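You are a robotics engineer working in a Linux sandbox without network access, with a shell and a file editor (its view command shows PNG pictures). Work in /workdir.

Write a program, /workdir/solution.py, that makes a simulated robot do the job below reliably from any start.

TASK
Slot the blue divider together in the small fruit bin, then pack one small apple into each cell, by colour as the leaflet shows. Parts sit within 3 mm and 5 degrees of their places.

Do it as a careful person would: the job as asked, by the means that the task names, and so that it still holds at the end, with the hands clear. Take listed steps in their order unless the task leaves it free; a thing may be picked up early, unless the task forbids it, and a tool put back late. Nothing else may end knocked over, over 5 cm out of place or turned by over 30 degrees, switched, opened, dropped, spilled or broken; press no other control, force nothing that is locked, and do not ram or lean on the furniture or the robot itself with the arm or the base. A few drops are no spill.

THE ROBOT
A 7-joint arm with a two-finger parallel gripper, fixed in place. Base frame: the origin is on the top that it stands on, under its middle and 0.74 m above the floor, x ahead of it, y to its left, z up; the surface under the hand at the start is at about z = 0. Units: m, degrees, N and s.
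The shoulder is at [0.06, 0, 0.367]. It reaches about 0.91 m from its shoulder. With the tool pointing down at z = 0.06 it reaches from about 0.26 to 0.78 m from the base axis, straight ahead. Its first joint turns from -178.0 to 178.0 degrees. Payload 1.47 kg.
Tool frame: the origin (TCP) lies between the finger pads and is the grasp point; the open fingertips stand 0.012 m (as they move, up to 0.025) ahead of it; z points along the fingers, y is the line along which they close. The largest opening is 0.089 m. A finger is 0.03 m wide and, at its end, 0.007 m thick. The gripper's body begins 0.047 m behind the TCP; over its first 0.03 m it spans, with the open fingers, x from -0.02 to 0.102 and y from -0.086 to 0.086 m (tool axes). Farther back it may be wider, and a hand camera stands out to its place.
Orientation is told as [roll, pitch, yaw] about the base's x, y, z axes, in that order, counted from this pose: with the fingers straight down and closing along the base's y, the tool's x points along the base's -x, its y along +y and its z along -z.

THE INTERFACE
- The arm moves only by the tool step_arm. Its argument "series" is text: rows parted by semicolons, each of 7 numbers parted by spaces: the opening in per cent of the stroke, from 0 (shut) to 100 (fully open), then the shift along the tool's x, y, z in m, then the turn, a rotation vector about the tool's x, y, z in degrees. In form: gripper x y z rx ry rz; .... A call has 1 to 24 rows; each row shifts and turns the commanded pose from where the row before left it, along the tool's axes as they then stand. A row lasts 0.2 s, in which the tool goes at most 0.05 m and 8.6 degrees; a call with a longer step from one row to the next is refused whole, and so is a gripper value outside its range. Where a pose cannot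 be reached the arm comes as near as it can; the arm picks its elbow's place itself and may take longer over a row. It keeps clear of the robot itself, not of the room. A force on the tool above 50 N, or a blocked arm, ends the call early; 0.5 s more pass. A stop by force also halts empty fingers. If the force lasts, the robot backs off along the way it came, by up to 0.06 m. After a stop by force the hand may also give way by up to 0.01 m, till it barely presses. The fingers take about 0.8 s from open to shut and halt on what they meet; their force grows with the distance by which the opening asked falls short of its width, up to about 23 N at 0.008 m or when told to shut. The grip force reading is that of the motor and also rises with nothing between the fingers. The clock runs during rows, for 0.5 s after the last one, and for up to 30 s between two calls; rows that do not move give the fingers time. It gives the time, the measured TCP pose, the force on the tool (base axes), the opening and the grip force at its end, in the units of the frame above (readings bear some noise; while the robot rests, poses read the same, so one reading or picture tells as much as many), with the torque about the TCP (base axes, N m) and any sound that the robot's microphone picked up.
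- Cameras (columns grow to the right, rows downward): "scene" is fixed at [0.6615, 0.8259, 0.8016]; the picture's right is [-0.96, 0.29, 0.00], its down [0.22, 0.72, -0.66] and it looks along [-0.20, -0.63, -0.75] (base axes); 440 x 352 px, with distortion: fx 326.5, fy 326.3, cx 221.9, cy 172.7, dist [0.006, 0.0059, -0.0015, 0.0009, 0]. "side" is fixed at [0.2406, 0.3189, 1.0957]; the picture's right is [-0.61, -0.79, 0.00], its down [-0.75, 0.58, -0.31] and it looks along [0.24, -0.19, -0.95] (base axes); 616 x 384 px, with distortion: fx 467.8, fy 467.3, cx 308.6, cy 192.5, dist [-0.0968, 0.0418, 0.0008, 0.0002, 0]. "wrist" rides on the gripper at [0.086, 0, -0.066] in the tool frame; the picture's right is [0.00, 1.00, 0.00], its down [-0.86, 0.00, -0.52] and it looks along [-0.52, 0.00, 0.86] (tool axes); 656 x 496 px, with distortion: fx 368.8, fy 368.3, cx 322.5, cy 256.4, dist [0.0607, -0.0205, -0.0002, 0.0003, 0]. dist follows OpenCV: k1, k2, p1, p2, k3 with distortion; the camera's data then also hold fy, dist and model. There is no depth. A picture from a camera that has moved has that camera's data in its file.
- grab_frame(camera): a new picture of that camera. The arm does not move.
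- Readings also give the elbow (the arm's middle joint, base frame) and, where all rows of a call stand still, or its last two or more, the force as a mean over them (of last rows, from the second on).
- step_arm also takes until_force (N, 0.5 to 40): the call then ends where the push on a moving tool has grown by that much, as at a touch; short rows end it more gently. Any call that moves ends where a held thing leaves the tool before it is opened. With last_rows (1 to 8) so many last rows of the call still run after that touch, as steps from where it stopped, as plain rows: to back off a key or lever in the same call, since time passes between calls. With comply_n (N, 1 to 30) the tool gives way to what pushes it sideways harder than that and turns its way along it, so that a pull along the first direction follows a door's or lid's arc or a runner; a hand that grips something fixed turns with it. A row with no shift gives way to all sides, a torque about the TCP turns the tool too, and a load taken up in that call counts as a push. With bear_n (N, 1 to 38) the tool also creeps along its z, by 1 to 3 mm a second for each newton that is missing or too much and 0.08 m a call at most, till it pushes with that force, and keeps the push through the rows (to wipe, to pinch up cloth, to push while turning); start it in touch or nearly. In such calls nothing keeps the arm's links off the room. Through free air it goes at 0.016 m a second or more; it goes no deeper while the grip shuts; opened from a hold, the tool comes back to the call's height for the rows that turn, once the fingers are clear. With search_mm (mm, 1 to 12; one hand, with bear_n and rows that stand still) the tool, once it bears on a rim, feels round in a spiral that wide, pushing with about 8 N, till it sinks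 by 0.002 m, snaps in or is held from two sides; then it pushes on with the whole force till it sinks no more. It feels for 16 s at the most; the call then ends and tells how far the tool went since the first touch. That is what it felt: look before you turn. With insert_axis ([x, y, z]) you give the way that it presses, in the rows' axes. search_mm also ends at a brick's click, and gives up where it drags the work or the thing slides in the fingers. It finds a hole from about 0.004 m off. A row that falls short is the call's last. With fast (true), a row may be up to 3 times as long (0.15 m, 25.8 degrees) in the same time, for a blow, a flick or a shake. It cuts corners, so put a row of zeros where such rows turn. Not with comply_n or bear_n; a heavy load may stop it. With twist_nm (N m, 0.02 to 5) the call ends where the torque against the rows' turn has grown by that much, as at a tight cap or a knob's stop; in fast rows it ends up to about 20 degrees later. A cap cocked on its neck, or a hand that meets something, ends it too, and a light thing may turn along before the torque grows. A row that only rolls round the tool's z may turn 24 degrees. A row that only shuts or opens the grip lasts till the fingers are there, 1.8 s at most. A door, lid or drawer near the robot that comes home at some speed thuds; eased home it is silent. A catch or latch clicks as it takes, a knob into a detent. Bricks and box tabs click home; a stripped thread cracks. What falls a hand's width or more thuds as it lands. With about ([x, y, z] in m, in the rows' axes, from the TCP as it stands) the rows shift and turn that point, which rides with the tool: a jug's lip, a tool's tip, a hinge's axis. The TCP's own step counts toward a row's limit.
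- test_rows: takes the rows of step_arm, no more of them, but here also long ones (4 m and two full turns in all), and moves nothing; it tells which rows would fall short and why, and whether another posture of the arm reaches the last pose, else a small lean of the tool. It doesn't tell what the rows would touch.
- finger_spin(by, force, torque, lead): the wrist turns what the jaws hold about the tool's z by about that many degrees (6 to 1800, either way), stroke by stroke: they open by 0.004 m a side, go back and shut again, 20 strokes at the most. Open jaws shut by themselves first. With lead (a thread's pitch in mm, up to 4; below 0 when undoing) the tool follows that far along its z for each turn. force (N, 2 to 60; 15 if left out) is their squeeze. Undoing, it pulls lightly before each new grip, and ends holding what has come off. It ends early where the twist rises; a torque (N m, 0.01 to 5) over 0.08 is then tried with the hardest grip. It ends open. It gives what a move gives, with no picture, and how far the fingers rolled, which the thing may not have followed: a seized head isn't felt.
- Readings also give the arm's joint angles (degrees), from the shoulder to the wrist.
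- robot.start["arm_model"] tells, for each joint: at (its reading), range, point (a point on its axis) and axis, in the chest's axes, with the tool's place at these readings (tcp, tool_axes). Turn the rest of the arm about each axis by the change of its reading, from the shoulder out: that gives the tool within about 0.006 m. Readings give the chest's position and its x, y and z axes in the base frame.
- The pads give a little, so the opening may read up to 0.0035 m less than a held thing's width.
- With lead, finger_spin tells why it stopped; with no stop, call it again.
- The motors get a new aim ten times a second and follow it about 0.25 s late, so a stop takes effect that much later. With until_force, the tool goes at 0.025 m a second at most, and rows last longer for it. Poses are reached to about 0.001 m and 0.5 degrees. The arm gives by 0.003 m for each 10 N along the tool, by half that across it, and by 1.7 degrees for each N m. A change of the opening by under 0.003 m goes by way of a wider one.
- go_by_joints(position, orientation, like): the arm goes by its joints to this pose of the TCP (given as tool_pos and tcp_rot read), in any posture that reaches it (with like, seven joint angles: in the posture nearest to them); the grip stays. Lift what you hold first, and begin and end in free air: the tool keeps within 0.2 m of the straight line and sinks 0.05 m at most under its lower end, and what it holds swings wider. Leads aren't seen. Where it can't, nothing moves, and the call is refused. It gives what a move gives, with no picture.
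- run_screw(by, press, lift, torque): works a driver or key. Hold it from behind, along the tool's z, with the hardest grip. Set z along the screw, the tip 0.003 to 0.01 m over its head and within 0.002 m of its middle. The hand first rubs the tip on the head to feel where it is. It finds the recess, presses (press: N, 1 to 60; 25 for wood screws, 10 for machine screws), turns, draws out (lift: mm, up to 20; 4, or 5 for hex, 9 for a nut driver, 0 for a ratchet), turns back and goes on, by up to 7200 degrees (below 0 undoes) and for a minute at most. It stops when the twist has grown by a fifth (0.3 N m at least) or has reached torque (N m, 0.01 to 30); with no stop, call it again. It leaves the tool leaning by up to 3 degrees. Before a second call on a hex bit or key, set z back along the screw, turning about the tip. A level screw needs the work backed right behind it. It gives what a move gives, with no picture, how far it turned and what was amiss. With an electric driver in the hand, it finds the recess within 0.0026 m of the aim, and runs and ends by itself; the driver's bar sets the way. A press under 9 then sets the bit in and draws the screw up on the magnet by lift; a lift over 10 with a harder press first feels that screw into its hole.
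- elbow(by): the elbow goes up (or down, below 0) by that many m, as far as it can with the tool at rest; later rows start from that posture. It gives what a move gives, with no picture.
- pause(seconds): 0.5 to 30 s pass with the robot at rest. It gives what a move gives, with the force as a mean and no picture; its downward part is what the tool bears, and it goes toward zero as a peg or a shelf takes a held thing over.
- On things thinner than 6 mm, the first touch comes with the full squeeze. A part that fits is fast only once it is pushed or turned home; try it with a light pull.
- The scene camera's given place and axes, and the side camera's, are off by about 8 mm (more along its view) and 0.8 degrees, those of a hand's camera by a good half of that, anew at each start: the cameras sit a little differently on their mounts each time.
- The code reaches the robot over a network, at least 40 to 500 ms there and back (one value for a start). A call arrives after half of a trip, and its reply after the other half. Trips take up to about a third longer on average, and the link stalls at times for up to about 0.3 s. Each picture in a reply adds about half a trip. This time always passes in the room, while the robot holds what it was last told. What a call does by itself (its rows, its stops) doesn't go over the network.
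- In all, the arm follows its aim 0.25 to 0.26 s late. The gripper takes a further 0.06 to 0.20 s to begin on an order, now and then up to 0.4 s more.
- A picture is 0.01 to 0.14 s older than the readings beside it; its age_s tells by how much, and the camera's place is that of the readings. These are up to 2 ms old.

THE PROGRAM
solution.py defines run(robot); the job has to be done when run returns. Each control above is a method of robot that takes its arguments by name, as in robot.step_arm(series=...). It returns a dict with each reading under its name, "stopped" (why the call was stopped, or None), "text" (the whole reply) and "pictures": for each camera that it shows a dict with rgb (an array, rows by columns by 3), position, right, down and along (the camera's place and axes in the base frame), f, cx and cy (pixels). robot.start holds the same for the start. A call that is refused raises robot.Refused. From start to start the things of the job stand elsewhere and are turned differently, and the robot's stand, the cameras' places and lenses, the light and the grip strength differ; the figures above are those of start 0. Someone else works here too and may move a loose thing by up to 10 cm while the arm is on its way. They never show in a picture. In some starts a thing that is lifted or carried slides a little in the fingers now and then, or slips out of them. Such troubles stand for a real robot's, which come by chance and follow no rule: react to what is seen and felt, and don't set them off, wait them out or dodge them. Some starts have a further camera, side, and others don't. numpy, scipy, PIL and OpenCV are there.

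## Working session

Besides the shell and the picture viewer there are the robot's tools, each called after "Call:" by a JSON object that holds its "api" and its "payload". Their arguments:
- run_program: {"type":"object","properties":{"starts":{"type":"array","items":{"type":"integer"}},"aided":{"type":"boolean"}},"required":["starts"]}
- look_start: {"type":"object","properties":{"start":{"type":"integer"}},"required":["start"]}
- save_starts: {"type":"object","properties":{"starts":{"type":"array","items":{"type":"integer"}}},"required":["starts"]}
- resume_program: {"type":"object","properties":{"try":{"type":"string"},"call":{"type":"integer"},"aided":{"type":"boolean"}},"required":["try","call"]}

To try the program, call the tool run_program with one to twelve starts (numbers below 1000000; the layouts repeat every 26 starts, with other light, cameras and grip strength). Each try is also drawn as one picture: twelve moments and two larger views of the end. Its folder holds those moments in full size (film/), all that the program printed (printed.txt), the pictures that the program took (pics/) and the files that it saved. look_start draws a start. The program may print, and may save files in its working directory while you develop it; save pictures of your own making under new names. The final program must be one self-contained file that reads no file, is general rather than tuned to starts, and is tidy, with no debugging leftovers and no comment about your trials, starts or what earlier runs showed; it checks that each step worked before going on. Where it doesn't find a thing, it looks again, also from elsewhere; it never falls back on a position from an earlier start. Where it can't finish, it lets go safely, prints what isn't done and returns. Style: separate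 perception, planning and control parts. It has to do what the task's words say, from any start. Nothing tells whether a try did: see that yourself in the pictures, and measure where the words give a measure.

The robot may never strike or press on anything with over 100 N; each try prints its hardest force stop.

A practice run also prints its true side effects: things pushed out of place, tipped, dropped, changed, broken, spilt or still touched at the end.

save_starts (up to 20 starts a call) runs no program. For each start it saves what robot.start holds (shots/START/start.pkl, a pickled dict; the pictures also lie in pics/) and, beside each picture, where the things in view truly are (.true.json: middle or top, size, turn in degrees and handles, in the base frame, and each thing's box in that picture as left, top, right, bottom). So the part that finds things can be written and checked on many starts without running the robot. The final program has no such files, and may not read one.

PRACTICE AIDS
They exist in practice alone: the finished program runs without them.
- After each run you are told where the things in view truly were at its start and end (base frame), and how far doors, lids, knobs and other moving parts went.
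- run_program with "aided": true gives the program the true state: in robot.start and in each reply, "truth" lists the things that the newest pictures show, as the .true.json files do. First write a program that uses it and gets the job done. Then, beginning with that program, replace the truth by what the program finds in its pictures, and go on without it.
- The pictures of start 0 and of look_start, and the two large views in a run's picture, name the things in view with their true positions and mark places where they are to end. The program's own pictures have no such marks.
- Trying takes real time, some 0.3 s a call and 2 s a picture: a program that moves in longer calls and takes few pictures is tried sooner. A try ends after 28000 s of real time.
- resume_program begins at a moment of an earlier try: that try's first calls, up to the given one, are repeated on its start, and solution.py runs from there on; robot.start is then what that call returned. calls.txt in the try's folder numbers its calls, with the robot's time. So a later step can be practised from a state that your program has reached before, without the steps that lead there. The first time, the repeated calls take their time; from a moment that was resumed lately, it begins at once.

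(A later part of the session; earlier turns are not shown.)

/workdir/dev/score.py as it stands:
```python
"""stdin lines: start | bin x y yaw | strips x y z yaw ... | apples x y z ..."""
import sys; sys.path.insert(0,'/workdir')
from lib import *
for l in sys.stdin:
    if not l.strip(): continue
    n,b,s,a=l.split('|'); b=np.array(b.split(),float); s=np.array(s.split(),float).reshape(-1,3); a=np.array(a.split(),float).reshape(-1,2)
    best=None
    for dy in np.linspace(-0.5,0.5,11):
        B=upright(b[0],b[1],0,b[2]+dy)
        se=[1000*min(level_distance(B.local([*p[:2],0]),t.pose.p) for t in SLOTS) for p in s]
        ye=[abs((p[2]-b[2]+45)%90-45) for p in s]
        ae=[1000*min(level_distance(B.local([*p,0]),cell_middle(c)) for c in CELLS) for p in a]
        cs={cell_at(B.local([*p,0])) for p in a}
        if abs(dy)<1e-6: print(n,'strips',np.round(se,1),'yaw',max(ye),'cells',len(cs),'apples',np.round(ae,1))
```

Call:
{"api": "run_program", "payload": {"starts": [286078,286262,286446,286630,286814,286998,287182,287366,287550,287734,287918,288102], "aided": false}}

```text
start 286078: the program ran to its end; ended at 656 s after 384 calls; force stops 0; side effects: none; picture: runs/056_start286078/film.png
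truly, at the start (base frame, m): small fruit bin middle [0.56, 0.144, 0.028], turned -45.0 degrees; long divider strip middle [0.739, 0.461, 0.03], turned -53.0 degrees; short divider strip middle [0.696, 0.428, 0.03], turned -53.0 degrees; long divider strip middle [0.653, 0.395, 0.03], turned -53.0 degrees; short divider strip middle [0.61, 0.363, 0.03], turned -53.0 degrees; small apple middle [0.25, -0.051, 0.03], turned 71.0 degrees; small apple middle [0.226, -0.128, 0.029], turned 138.0 degrees; small apple middle [0.201, -0.203, 0.029], turned -155.0 degrees; small apple middle [0.327, -0.076, 0.029], turned -88.0 degrees; small apple middle [0.301, -0.152, 0.03], turned -21.0 degrees; small apple middle [0.275, -0.229, 0.029], turned 46.0 degrees; small apple middle [0.402, -0.103, 0.03], turned 113.0 degrees; small apple middle [0.378, -0.179, 0.029], turned -180.0 degrees; small apple middle [0.352, -0.254, 0.03], turned -113.0 degrees
truly, at the end (base frame, m): small fruit bin middle [0.56, 0.144, 0.028], turned -45.0 degrees; long divider strip middle [0.532, 0.116, 0.025], turned -45.0 degrees; short divider strip middle [0.529, 0.175, 0.025], turned 45.0 degrees; long divider strip middle [0.588, 0.171, 0.025], turned -45.0 degrees; short divider strip middle [0.592, 0.113, 0.025], turned 45.0 degrees; small apple middle [0.615, 0.199, 0.031], turned 102.0 degrees; small apple middle [0.568, 0.026, 0.03], turned -162.0 degrees; small apple middle [0.443, 0.152, 0.03], turned -83.0 degrees; small apple middle [0.56, 0.144, 0.03], turned -77.0 degrees; small apple middle [0.504, 0.088, 0.031], turned -25.0 degrees; small apple middle [0.552, 0.261, 0.03], turned 107.0 degrees; small apple middle [0.621, 0.081, 0.031], turned 143.0 degrees; small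 apple middle [0.679, 0.138, 0.03], turned -111.0 degrees; small apple middle [0.498, 0.207, 0.031], turned -63.0 degrees
The divider is in and the apples are packed.

start 286262: the program ran to its end; ended at 727 s after 414 calls; force stops 0; side effects: none; picture: runs/056_start286262/film.png
truly, at the start (base frame, m): small fruit bin middle [0.325, -0.169, 0.028], turned 95.0 degrees; long divider strip middle [0.312, 0.222, 0.03], turned 31.0 degrees; short divider strip middle [0.339, 0.175, 0.03], turned 31.0 degrees; long divider strip middle [0.367, 0.129, 0.03], turned 31.0 degrees; short divider strip middle [0.394, 0.082, 0.03], turned 31.0 degrees; small apple middle [0.223, -0.392, 0.03], turned 84.0 degrees; small apple middle [0.216, -0.472, 0.029], turned 151.0 degrees; small apple middle [0.208, -0.55, 0.029], turned -142.0 degrees; small apple middle [0.303, -0.399, 0.029], turned -75.0 degrees; small apple middle [0.294, -0.479, 0.03], turned -8.0 degrees; small apple middle [0.285, -0.559, 0.029], turned 59.0 degrees; small apple middle [0.529, -0.434, 0.026], turned -27.0 degrees; small apple middle [0.375, -0.488, 0.029], turned -167.0 degrees; small apple middle [0.366, -0.567, 0.03], turned -100.0 degrees; apple tray middle [0.295, -0.479, 0.007], turned -96.0 degrees
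truly, at the end (base frame, m): small fruit bin middle [0.325, -0.169, 0.028], turned 95.0 degrees; long divider strip middle [0.365, -0.167, 0.025], turned -85.0 degrees; short divider strip middle [0.322, -0.126, 0.025], turned 5.0 degrees; long divider strip middle [0.286, -0.173, 0.025], turned -85.0 degrees; short divider strip middle [0.329, -0.213, 0.025], turned 5.0 degrees; small apple middle [0.318, -0.083, 0.031], turned 113.0 degrees; small apple middle [0.397, -0.074, 0.03], turned -169.0 degrees; small apple middle [0.411, -0.251, 0.03], turned -93.0 degrees; small apple middle [0.325, -0.169, 0.03], turned -45.0 degrees; small apple middle [0.248, -0.174, 0.031], turned -73.0 degrees; small apple middle [0.254, -0.265, 0.03], turned 94.0 degrees; small apple middle [0.404, -0.162, 0.031], turned -22.0 degrees; small apple middle [0.241, -0.087, 0.03], turned -137.0 degrees; small apple middle [0.332, -0.256, 0.031], turned -71.0 degrees; packing leaflet middle [0.61, -0.123, 0.133], turned -90.0 degrees; apple tray middle [0.295, -0.479, 0.007], turned -96.0 degrees
The divider is in and the apples are packed.

start 286446: the program ran to its end; ended at 971 s after 590 calls; force stops 0; side effects: none; picture: runs/056_start286446/film.png
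truly, at the start (base frame, m): small fruit bin middle [0.392, 0.023, 0.028], turned 123.0 degrees; long divider strip middle [0.768, 0.261, 0.03], turned -58.0 degrees; short divider strip middle [0.722, 0.233, 0.03], turned -58.0 degrees; long divider strip middle [0.676, 0.204, 0.03], turned -58.0 degrees; short divider strip middle [0.63, 0.176, 0.03], turned -58.0 degrees; small apple middle [0.137, -0.133, 0.03], turned 67.0 degrees; small apple middle [0.106, -0.207, 0.029], turned 134.0 degrees; small apple middle [0.075, -0.28, 0.029], turned -159.0 degrees; small apple middle [0.211, -0.163, 0.029], turned -92.0 degrees; small apple middle [0.179, -0.237, 0.03], turned -25.0 degrees; small apple middle [0.147, -0.311, 0.029], turned 42.0 degrees; small apple middle [0.284, -0.196, 0.03], turned 109.0 degrees; small apple middle [0.254, -0.27, 0.029], turned 176.0 degrees; small apple middle [0.222, -0.342, 0.03], turned -117.0 degrees; packing leaflet middle [0.619, -0.215, 0.133], turned -132.0 degrees; apple tray middle [0.179, -0.237, 0.007], turned -113.0 degrees
truly, at the end (base frame, m): small fruit bin middle [0.393, 0.022, 0.028], turned 123.0 degrees; long divider strip middle [0.426, 0.043, 0.025], turned -57.0 degrees; short divider strip middle [0.416, -0.015, 0.025], turned 33.0 degrees; long divider strip middle [0.36, 0.001, 0.025], turned -57.0 degrees; short divider strip middle [0.37, 0.059, 0.025], turned 33.0 degrees; small apple middle [0.328, -0.021, 0.031], turned 179.0 degrees; small apple middle [0.41, 0.14, 0.03], turned -97.0 degrees; small apple middle [0.508, -0.007, 0.03], turned -51.0 degrees; small apple middle [0.392, 0.022, 0.03], turned -55.0 degrees; small apple middle [0.458, 0.066, 0.031], turned 43.0 degrees;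 small apple middle [0.375, -0.096, 0.03], turned 120.0 degrees; small apple middle [0.344, 0.097, 0.031], turned -144.0 degrees; small apple middle [0.279, 0.054, 0.03], turned 151.0 degrees; small apple middle [0.441, -0.053, 0.031], turned -134.0 degrees; packing leaflet middle [0.619, -0.215, 0.133], turned -132.0 degrees
The divider is in and the apples are packed.

start 286630: the program ran to its end; ended at 1000 s after 581 calls; force stops 0; side effects: none; picture: runs/056_start286630/film.png
truly, at the start (base frame, m): small fruit bin middle [0.304, -0.15, 0.028], turned -95.0 degrees; long divider strip middle [0.303, 0.253, 0.03], turned -17.0 degrees; short divider strip middle [0.287, 0.202, 0.03], turned -17.0 degrees; long divider strip middle [0.271, 0.15, 0.03], turned -17.0 degrees; short divider strip middle [0.256, 0.098, 0.03], turned -17.0 degrees; small apple middle [0.235, -0.385, 0.03], turned 90.0 degrees; small apple middle [0.236, -0.466, 0.029], turned 157.0 degrees; small apple middle [0.236, -0.545, 0.029], turned -136.0 degrees; small apple middle [0.315, -0.384, 0.029], turned -69.0 degrees; small apple middle [0.315, -0.465, 0.03], turned -2.0 degrees; small apple middle [0.18, -0.643, 0.025], turned -119.0 degrees; small apple middle [0.395, -0.385, 0.03], turned 132.0 degrees; small apple middle [0.396, -0.465, 0.029], turned -161.0 degrees; small apple middle [0.396, -0.544, 0.03], turned -94.0 degrees; packing leaflet middle [0.572, -0.103, 0.133], turned -89.0 degrees; strip rack middle [0.279, 0.176, 0.012], turned -107.0 degrees
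truly, at the end (base frame, m): small fruit bin middle [0.304, -0.15, 0.028], turned -95.0 degrees; long divider strip middle [0.343, -0.153, 0.025], turned -95.0 degrees; short divider strip middle [0.299, -0.193, 0.025], turned -5.0 degrees; long divider strip middle [0.265, -0.146, 0.025], turned -95.0 degrees; short divider strip middle [0.308, -0.106, 0.025], turned -5.0 degrees; small apple middle [0.313, -0.062, 0.031], turned 110.0 degrees; small apple middle [0.233, -0.054, 0.03], turned 98.0 degrees; small apple middle [0.218, -0.229, 0.03], turned -75.0 degrees; small apple middle [0.304, -0.15, 0.03], turned -125.0 degrees; small apple middle [0.382, -0.157, 0.031], turned 43.0 degrees; small apple middle [0.374, -0.244, 0.03], turned -79.0 degrees; small apple middle [0.226, -0.142, 0.031], turned 126.0 degrees; small apple middle [0.392, -0.069, 0.03], turned -141.0 degrees; small apple middle [0.296, -0.238, 0.031], turned -74.0 degrees; packing leaflet middle [0.572, -0.103, 0.133], turned -89.0 degrees
The divider is in and the apples are packed.

start 286814: the program ran to its end; ended at 773 s after 452 calls; force stops 0; side effects: none; picture: runs/056_start286814/film.png
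truly, at the start (base frame, m): small fruit bin middle [0.382, -0.284, 0.028], turned 179.0 degrees; long divider strip middle [0.766, -0.273, 0.03], turned -72.0 degrees; short divider strip middle [0.714, -0.29, 0.03], turned -72.0 degrees; long divider strip middle [0.663, -0.307, 0.03], turned -72.0 degrees; short divider strip middle [0.612, -0.323, 0.03], turned -72.0 degrees; small apple middle [0.089, -0.186, 0.03], turned 16.0 degrees; small apple middle [0.012, -0.209, 0.029], turned 83.0 degrees; small apple middle [-0.064, -0.23, 0.029], turned 150.0 degrees; small apple middle [0.112, -0.263, 0.029], turned -143.0 degrees; small apple middle [0.034, -0.284, 0.03], turned -76.0 degrees; small apple middle [-0.044, -0.306, 0.029], turned -9.0 degrees; small apple middle [0.132, -0.34, 0.03], turned 58.0 degrees; small apple middle [0.056, -0.363, 0.029], turned 125.0 degrees; small apple middle [-0.02, -0.384, 0.03], turned -168.0 degrees; packing leaflet middle [0.268, -0.567, 0.133], turned -179.0 degrees; apple tray middle [0.034, -0.285, 0.007], turned -164.0 degrees
truly, at the end (base frame, m): small fruit bin middle [0.382, -0.284, 0.028], turned 179.0 degrees; long divider strip middle [0.381, -0.323, 0.025], turned -1.0 degrees; short divider strip middle [0.338, -0.284, 0.025], turned -91.0 degrees; long divider strip middle [0.383, -0.245, 0.025], turned -1.0 degrees; short divider strip middle [0.427, -0.285, 0.025], turned -91.0 degrees; small apple middle [0.383, -0.205, 0.031], turned 40.0 degrees; small apple middle [0.47, -0.366, 0.03], turned 127.0 degrees; small apple middle [0.292, -0.362, 0.03], turned -137.0 degrees; small apple middle [0.382, -0.285, 0.03], turned -140.0 degrees; small apple middle [0.38, -0.363, 0.031], turned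 -88.0 degrees; small apple middle [0.294, -0.205, 0.03], turned 65.0 degrees; small apple middle [0.471, -0.286, 0.031], turned -94.0 degrees; small apple middle [0.472, -0.209, 0.03], turned 123.0 degrees; small apple middle [0.294, -0.282, 0.031], turned -125.0 degrees; packing leaflet middle [0.268, -0.567, 0.133], turned -179.0 degrees
The divider is in and the apples are packed.

start 286998: the program ran to its end; ended at 1036 s after 601 calls; force stops 0; side effects: none; picture: runs/056_start286998/film.png
truly, at the start (base frame, m): small fruit bin middle [0.378, 0.049, 0.028], turned 131.0 degrees; long divider strip middle [0.651, 0.3, 0.03], turned -28.0 degrees; short divider strip middle [0.625, 0.253, 0.03], turned -28.0 degrees; long divider strip middle [0.6, 0.205, 0.03], turned -28.0 degrees; short divider strip middle [0.574, 0.158, 0.03], turned -28.0 degrees; small apple middle [0.225, -0.086, 0.03], turned 47.0 degrees; small apple middle [0.17, -0.145, 0.029], turned 114.0 degrees; small apple middle [0.116, -0.202, 0.029], turned -179.0 degrees; small apple middle [0.284, -0.14, 0.029], turned -112.0 degrees; small apple middle [0.228, -0.198, 0.03], turned -45.0 degrees; small apple middle [0.172, -0.257, 0.029], turned 22.0 degrees; small apple middle [0.459, -0.246, 0.026], turned -26.0 degrees; small apple middle [0.287, -0.255, 0.029], turned 156.0 degrees; small apple middle [0.232, -0.312, 0.03], turned -137.0 degrees; strip rack middle [0.613, 0.229, 0.012], turned -118.0 degrees; packing leaflet middle [0.707, -0.105, 0.133], turned -125.0 degrees
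truly, at the end (base frame, m): small fruit bin middle [0.378, 0.049, 0.028], turned 131.0 degrees; long divider strip middle [0.407, 0.075, 0.025], turned -49.0 degrees; short divider strip middle [0.407, 0.016, 0.025], turned 41.0 degrees; long divider strip middle [0.348, 0.023, 0.025], turned -49.0 degrees; short divider strip middle [0.348, 0.082, 0.025], turned 41.0 degrees; small apple middle [0.319, 0.115, 0.031], turned 103.0 degrees; small apple middle [0.261, 0.063, 0.03], turned -176.0 degrees; small apple middle [0.377, -0.068, 0.03], turned 14.0 degrees; small apple middle [0.377, 0.048, 0.03], turned -77.0 degrees; small apple middle [0.318, -0.003, 0.031], turned -35.0 degrees; small apple middle [0.496, 0.035, 0.03], turned 169.0 degrees; small apple middle [0.437, 0.102, 0.031], turned 5.0 degrees; small apple middle [0.379, 0.168, 0.03], turned 175.0 degrees; small apple middle [0.435, -0.017, 0.031], turned -4.0 degrees; strip rack middle [0.613, 0.229, 0.012], turned -118.0 degrees
Looking again, because the arm stopped: stopped in row 9: the held thing left the tool; the commanded pose is now the measured one.
The divider is in and the apples are packed.

start 287182: the program ran to its end; ended at 878 s after 465 calls; force stops 0; side effects: none; picture: runs/056_start287182/film.png
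truly, at the start (base frame, m): small fruit bin middle [0.289, -0.248, 0.028], turned -103.0 degrees; long divider strip middle [0.355, 0.175, 0.03], turned -7.0 degrees; short divider strip middle [0.348, 0.122, 0.03], turned -7.0 degrees; long divider strip middle [0.341, 0.068, 0.03], turned -7.0 degrees; short divider strip middle [0.335, 0.014, 0.03], turned -7.0 degrees; small apple middle [0.229, -0.525, 0.03], turned 101.0 degrees; small apple middle [0.245, -0.604, 0.029], turned 168.0 degrees; small apple middle [0.26, -0.682, 0.029], turned -125.0 degrees; small apple middle [0.308, -0.51, 0.029], turned -58.0 degrees; small apple middle [0.322, -0.588, 0.03], turned 9.0 degrees; small apple middle [0.337, -0.668, 0.029], turned 76.0 degrees; small apple middle [0.387, -0.496, 0.03], turned 143.0 degrees; small apple middle [0.403, -0.574, 0.029], turned -150.0 degrees; small apple middle [0.417, -0.652, 0.03], turned -83.0 degrees; packing leaflet middle [0.595, -0.186, 0.133], turned -85.0 degrees; apple tray middle [0.323, -0.589, 0.007], turned -79.0 degrees
truly, at the end (base frame, m): small fruit bin middle [0.289, -0.249, 0.028], turned -103.0 degrees; long divider strip middle [0.326, -0.258, 0.025], turned -103.0 degrees; short divider strip middle [0.278, -0.292, 0.025], turned -13.0 degrees; long divider strip middle [0.25, -0.24, 0.025], turned -103.0 degrees; short divider strip middle [0.299, -0.206, 0.025], turned -13.0 degrees; small apple middle [0.213, -0.231, 0.031], turned 97.0 degrees; small apple middle [0.386, -0.182, 0.03], turned 158.0 degrees; small apple middle [0.346, -0.353, 0.03], turned -93.0 degrees; small apple middle [0.288, -0.249, 0.03], turned -27.0 degrees; small apple middle [0.365, -0.266, 0.031], turned 38.0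 degrees; small apple middle [0.191, -0.319, 0.03], turned 78.0 degrees; small apple middle [0.309, -0.164, 0.031], turned 122.0 degrees; small apple middle [0.233, -0.145, 0.03], turned -88.0 degrees; small apple middle [0.268, -0.334, 0.031], turned -82.0 degrees; packing leaflet middle [0.595, -0.186, 0.133], turned -85.0 degrees
The divider is in and the apples are packed.

start 287366: the program ran to its end; ended at 857 s after 496 calls; force stops 0; side effects: none; picture: runs/056_start287366/film.png
truly, at the start (base frame, m): small fruit bin middle [0.43, 0.057, 0.028], turned -40.0 degrees; long divider strip middle [0.795, 0.29, 0.03], turned -61.0 degrees; short divider strip middle [0.748, 0.263, 0.03], turned -61.0 degrees; long divider strip middle [0.701, 0.237, 0.03], turned -61.0 degrees; short divider strip middle [0.654, 0.21, 0.03], turned -61.0 degrees; small apple middle [0.236, -0.081, 0.03], turned 51.0 degrees; small apple middle [0.186, -0.144, 0.029], turned 118.0 degrees; small apple middle [0.136, -0.206, 0.029], turned -175.0 degrees; small apple middle [0.298, -0.131, 0.029], turned -108.0 degrees; small apple middle [0.248, -0.193, 0.03], turned -41.0 degrees; small apple middle [0.196, -0.256, 0.029], turned 26.0 degrees; small apple middle [0.36, -0.183, 0.03], turned 93.0 degrees; small apple middle [0.31, -0.245, 0.029], turned 160.0 degrees; small apple middle [0.26, -0.306, 0.03], turned -133.0 degrees; packing leaflet middle [0.643, -0.199, 0.133], turned -133.0 degrees; apple tray middle [0.248, -0.194, 0.007], turned -129.0 degrees
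truly, at the end (base frame, m): small fruit bin middle [0.43, 0.057, 0.028], turned -40.0 degrees; long divider strip middle [0.405, 0.026, 0.025], turned -40.0 degrees; short divider strip middle [0.397, 0.085, 0.025], turned 50.0 degrees; long divider strip middle [0.455, 0.087, 0.025], turned -40.0 degrees; short divider strip middle [0.463, 0.028, 0.025], turned 50.0 degrees; small apple middle [0.497, -0.001, 0.031], turned 97.0 degrees; small apple middle [0.548, 0.06, 0.03], turned -81.0 degrees; small apple middle [0.312, 0.053, 0.03], turned -90.0 degrees; small apple middle [0.429, 0.056, 0.03], turned -73.0 degrees; small apple middle [0.379, -0.005, 0.031], turned 79.0 degrees; small apple middle [0.411, 0.174, 0.03], turned 112.0 degrees; small apple middle [0.48, 0.116, 0.031], turned 133.0 degrees; small apple middle [0.449, -0.061, 0.03], turned -175.0 degrees; small apple middle [0.361, 0.114, 0.031], turned -59.0 degrees; packing leaflet middle [0.643, -0.199, 0.133], turned -133.0 degrees; apple tray middle [0.248, -0.194, 0.007], turned -129.0 degrees
The divider is in and the apples are packed.

start 287550: the program ran to its end; ended at 1015 s after 521 calls; force stops 0; side effects: none; picture: runs/056_start287550/film.png
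truly, at the start (base frame, m): small fruit bin middle [0.437, -0.257, 0.028], turned -4.0 degrees; long divider strip middle [0.818, -0.298, 0.03], turned -80.0 degrees; short divider strip middle [0.765, -0.308, 0.03], turned -80.0 degrees; long divider strip middle [0.712, -0.318, 0.03], turned -80.0 degrees; short divider strip middle [0.659, -0.328, 0.03], turned -80.0 degrees; small apple middle [0.129, -0.199, 0.03], turned 15.0 degrees; small apple middle [0.052, -0.221, 0.029], turned 82.0 degrees; small apple middle [-0.024, -0.241, 0.029], turned 149.0 degrees; small apple middle [0.151, -0.276, 0.029], turned -144.0 degrees; small apple middle [0.073, -0.297, 0.03], turned -77.0 degrees; small apple middle [-0.005, -0.317, 0.029], turned -10.0 degrees; small apple middle [0.17, -0.354, 0.03], turned 57.0 degrees; small apple middle [0.094, -0.376, 0.029], turned 124.0 degrees; small apple middle [0.017, -0.395, 0.03], turned -169.0 degrees; strip rack middle [0.738, -0.313, 0.012], turned -170.0 degrees
truly, at the end (base frame, m): small fruit bin middle [0.438, -0.257, 0.028], turned -4.0 degrees; long divider strip middle [0.435, -0.295, 0.025], turned -4.0 degrees; short divider strip middle [0.395, -0.253, 0.025], turned -94.0 degrees; long divider strip middle [0.442, -0.217, 0.025], turned -4.0 degrees; short divider strip middle [0.482, -0.26, 0.025], turned -94.0 degrees; small apple middle [0.443, -0.178, 0.031], turned 31.0 degrees; small apple middle [0.521, -0.342, 0.03], turned 123.0 degrees; small apple middle [0.344, -0.329, 0.03], turned -160.0 degrees; small apple middle [0.438, -0.256, 0.03], turned 32.0 degrees; small apple middle [0.431, -0.335, 0.031], turned 7.0 degrees; small apple middle [0.356, -0.171, 0.03], turned -67.0 degrees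; small apple middle [0.526, -0.264, 0.031], turned 68.0 degrees; small apple middle [0.532, -0.186, 0.03], turned 114.0 degrees; small apple middle [0.351, -0.249, 0.031], turned -129.0 degrees
The divider is in and the apples are packed.

start 287734: the program ran to its end; ended at 1165 s after 617 calls; force stops 0; side effects: none; picture: runs/056_start287734/film.png
truly, at the start (base frame, m): small fruit bin middle [0.347, 0.318, 0.028], turned -12.0 degrees; long divider strip middle [-0.059, 0.359, 0.03], turned 84.0 degrees; short divider strip middle [-0.005, 0.353, 0.03], turned 84.0 degrees; long divider strip middle [0.048, 0.347, 0.03], turned 84.0 degrees; short divider strip middle [0.102, 0.341, 0.03], turned 84.0 degrees; small apple middle [0.588, 0.235, 0.03], turned 171.0 degrees; small apple middle [0.668, 0.223, 0.029], turned -122.0 degrees; small apple middle [0.746, 0.212, 0.029], turned -55.0 degrees; small apple middle [0.599, 0.314, 0.029], turned 12.0 degrees; small apple middle [0.679, 0.302, 0.03], turned 79.0 degrees; small apple middle [0.758, 0.289, 0.029], turned 146.0 degrees; small apple middle [0.613, 0.393, 0.03], turned -147.0 degrees; small apple middle [0.692, 0.382, 0.029], turned -80.0 degrees; small apple middle [0.77, 0.369, 0.03], turned -13.0 degrees
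truly, at the end (base frame, m): small fruit bin middle [0.349, 0.317, 0.028], turned -12.0 degrees; long divider strip middle [0.357, 0.356, 0.025], turned -12.0 degrees; short divider strip middle [0.392, 0.309, 0.025], turned 78.0 degrees; long divider strip middle [0.341, 0.28, 0.025], turned -12.0 degrees; short divider strip middle [0.305, 0.326, 0.025], turned 78.0 degrees; small apple middle [0.261, 0.337, 0.031], turned -106.0 degrees; small apple middle [0.245, 0.259, 0.03], turned -29.0 degrees; small apple middle [0.452, 0.378, 0.03], turned -22.0 degrees; small apple middle [0.349, 0.317, 0.03], turned -45.0 degrees; small apple middle [0.365, 0.394, 0.031], turned 98.0 degrees; small apple middle [0.42, 0.222, 0.03], turned 169.0 degrees; small apple middle [0.332, 0.241, 0.031], turned 131.0 degrees; small apple middle [0.279, 0.414, 0.03], turned -67.0 degrees; small apple middle [0.435, 0.3, 0.031], turned -37.0 degrees; packing leaflet middle [0.397, 0.598, 0.133], turned 1.0 degrees
Looking again, because the strip does not go all the way down.
Looking again, because the arm stopped: stopped in row 11: the held thing left the tool; the commanded pose is now the measured one.
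The divider is in and the apples are packed.

start 287918: the program ran to its end; ended at 1022 s after 537 calls; force stops 0; side effects: none; picture: runs/056_start287918/film.png
truly, at the start (base frame, m): small fruit bin middle [0.471, 0.091, 0.028], turned -134.0 degrees; long divider strip middle [0.787, 0.301, 0.03], turned -56.0 degrees; short divider strip middle [0.742, 0.27, 0.03], turned -56.0 degrees; long divider strip middle [0.697, 0.24, 0.03], turned -56.0 degrees; short divider strip middle [0.653, 0.21, 0.03], turned -56.0 degrees; small apple middle [0.306, -0.037, 0.03], turned 45.0 degrees; small apple middle [0.249, -0.094, 0.029], turned 112.0 degrees; small apple middle [0.193, -0.149, 0.029], turned 179.0 degrees; small apple middle [0.363, -0.093, 0.029], turned -114.0 degrees; small apple middle [0.305, -0.149, 0.03], turned -47.0 degrees; small apple middle [0.279, -0.392, 0.025], turned -166.0 degrees; small apple middle [0.418, -0.151, 0.03], turned 87.0 degrees; small apple middle [0.362, -0.208, 0.029], turned 154.0 degrees; small apple middle [0.305, -0.263, 0.03], turned -139.0 degrees; packing leaflet middle [0.633, -0.173, 0.133], turned -135.0 degrees; apple tray middle [0.305, -0.15, 0.007], turned -135.0 degrees
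truly, at the end (base frame, m): small fruit bin middle [0.471, 0.091, 0.028], turned -134.0 degrees; long divider strip middle [0.499, 0.064, 0.025], turned 46.0 degrees; short divider strip middle [0.44, 0.06, 0.025], turned -44.0 degrees; long divider strip middle [0.443, 0.118, 0.025], turned 46.0 degrees; short divider strip middle [0.502, 0.123, 0.025], turned -44.0 degrees; small apple middle [0.533, 0.153, 0.031], turned 46.0 degrees; small apple middle [0.477, 0.207, 0.03], turned 123.0 degrees; small apple middle [0.354, 0.081, 0.03], turned -150.0 degrees; small apple middle [0.471, 0.09, 0.03], turned -114.0 degrees; small apple middle [0.526, 0.037, 0.031], turned 37.0 degrees; small apple middle [0.467, -0.028, 0.03], turned -110.0 degrees; small apple middle [0.415, 0.146, 0.031], turned 101.0 degrees; small apple middle [0.589, 0.098, 0.03], turned 94.0 degrees; small apple middle [0.409, 0.028, 0.031], turned -95.0 degrees; packing leaflet middle [0.633, -0.173, 0.133], turned -135.0 degrees; apple tray middle [0.305, -0.15, 0.007], turned -135.0 degrees
The divider is in and the apples are packed.

start 288102: the program ran to its end; ended at 937 s after 471 calls; force stops 0; side effects: none; picture: runs/056_start288102/film.png
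truly, at the start (base frame, m): small fruit bin middle [0.323, 0.329, 0.028], turned 80.0 degrees; long divider strip middle [-0.042, 0.313, 0.03], turned 81.0 degrees; short divider strip middle [0.011, 0.304, 0.03], turned 81.0 degrees; long divider strip middle [0.064, 0.295, 0.03], turned 81.0 degrees; short divider strip middle [0.118, 0.286, 0.03], turned 81.0 degrees; small apple middle [0.573, 0.202, 0.03], turned 150.0 degrees; small apple middle [0.643, 0.163, 0.029], turned -143.0 degrees; small apple middle [0.712, 0.124, 0.029], turned -76.0 degrees; small apple middle [0.612, 0.272, 0.029], turned -9.0 degrees; small apple middle [0.681, 0.232, 0.03], turned 58.0 degrees; small apple middle [0.751, 0.192, 0.029], turned 125.0 degrees; small apple middle [0.653, 0.341, 0.03], turned -168.0 degrees; small apple middle [0.722, 0.303, 0.029], turned -101.0 degrees; small apple middle [0.791, 0.263, 0.03], turned -34.0 degrees; apple tray middle [0.682, 0.232, 0.007], turned -30.0 degrees; packing leaflet middle [0.356, 0.61, 0.133], turned 0.0 degrees
truly, at the end (base frame, m): small fruit bin middle [0.325, 0.325, 0.028], turned 80.0 degrees; long divider strip middle [0.286, 0.332, 0.025], turned 80.0 degrees; short divider strip middle [0.333, 0.369, 0.025], turned -10.0 degrees; long divider strip middle [0.363, 0.318, 0.025], turned 80.0 degrees; short divider strip middle [0.317, 0.282, 0.025], turned -10.0 degrees; small apple middle [0.308, 0.238, 0.031], turned 84.0 degrees; small apple middle [0.386, 0.224, 0.03], turned -148.0 degrees; small apple middle [0.417, 0.397, 0.03], turned -60.0 degrees; small apple middle [0.323, 0.325, 0.03], turned -15.0 degrees; small apple middle [0.246, 0.339, 0.031], turned 68.0 degrees; small apple middle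 [0.264, 0.425, 0.03], turned 139.0 degrees; small apple middle [0.401, 0.312, 0.031], turned -168.0 degrees; small apple middle [0.232, 0.252, 0.03], turned -106.0 degrees; small apple middle [0.34, 0.412, 0.031], turned -34.0 degrees; strip rack middle [0.038, 0.3, 0.012], turned -10.0 degrees; packing leaflet middle [0.356, 0.61, 0.133], turned 0.0 degrees
The divider is in and the apples are packed.
```

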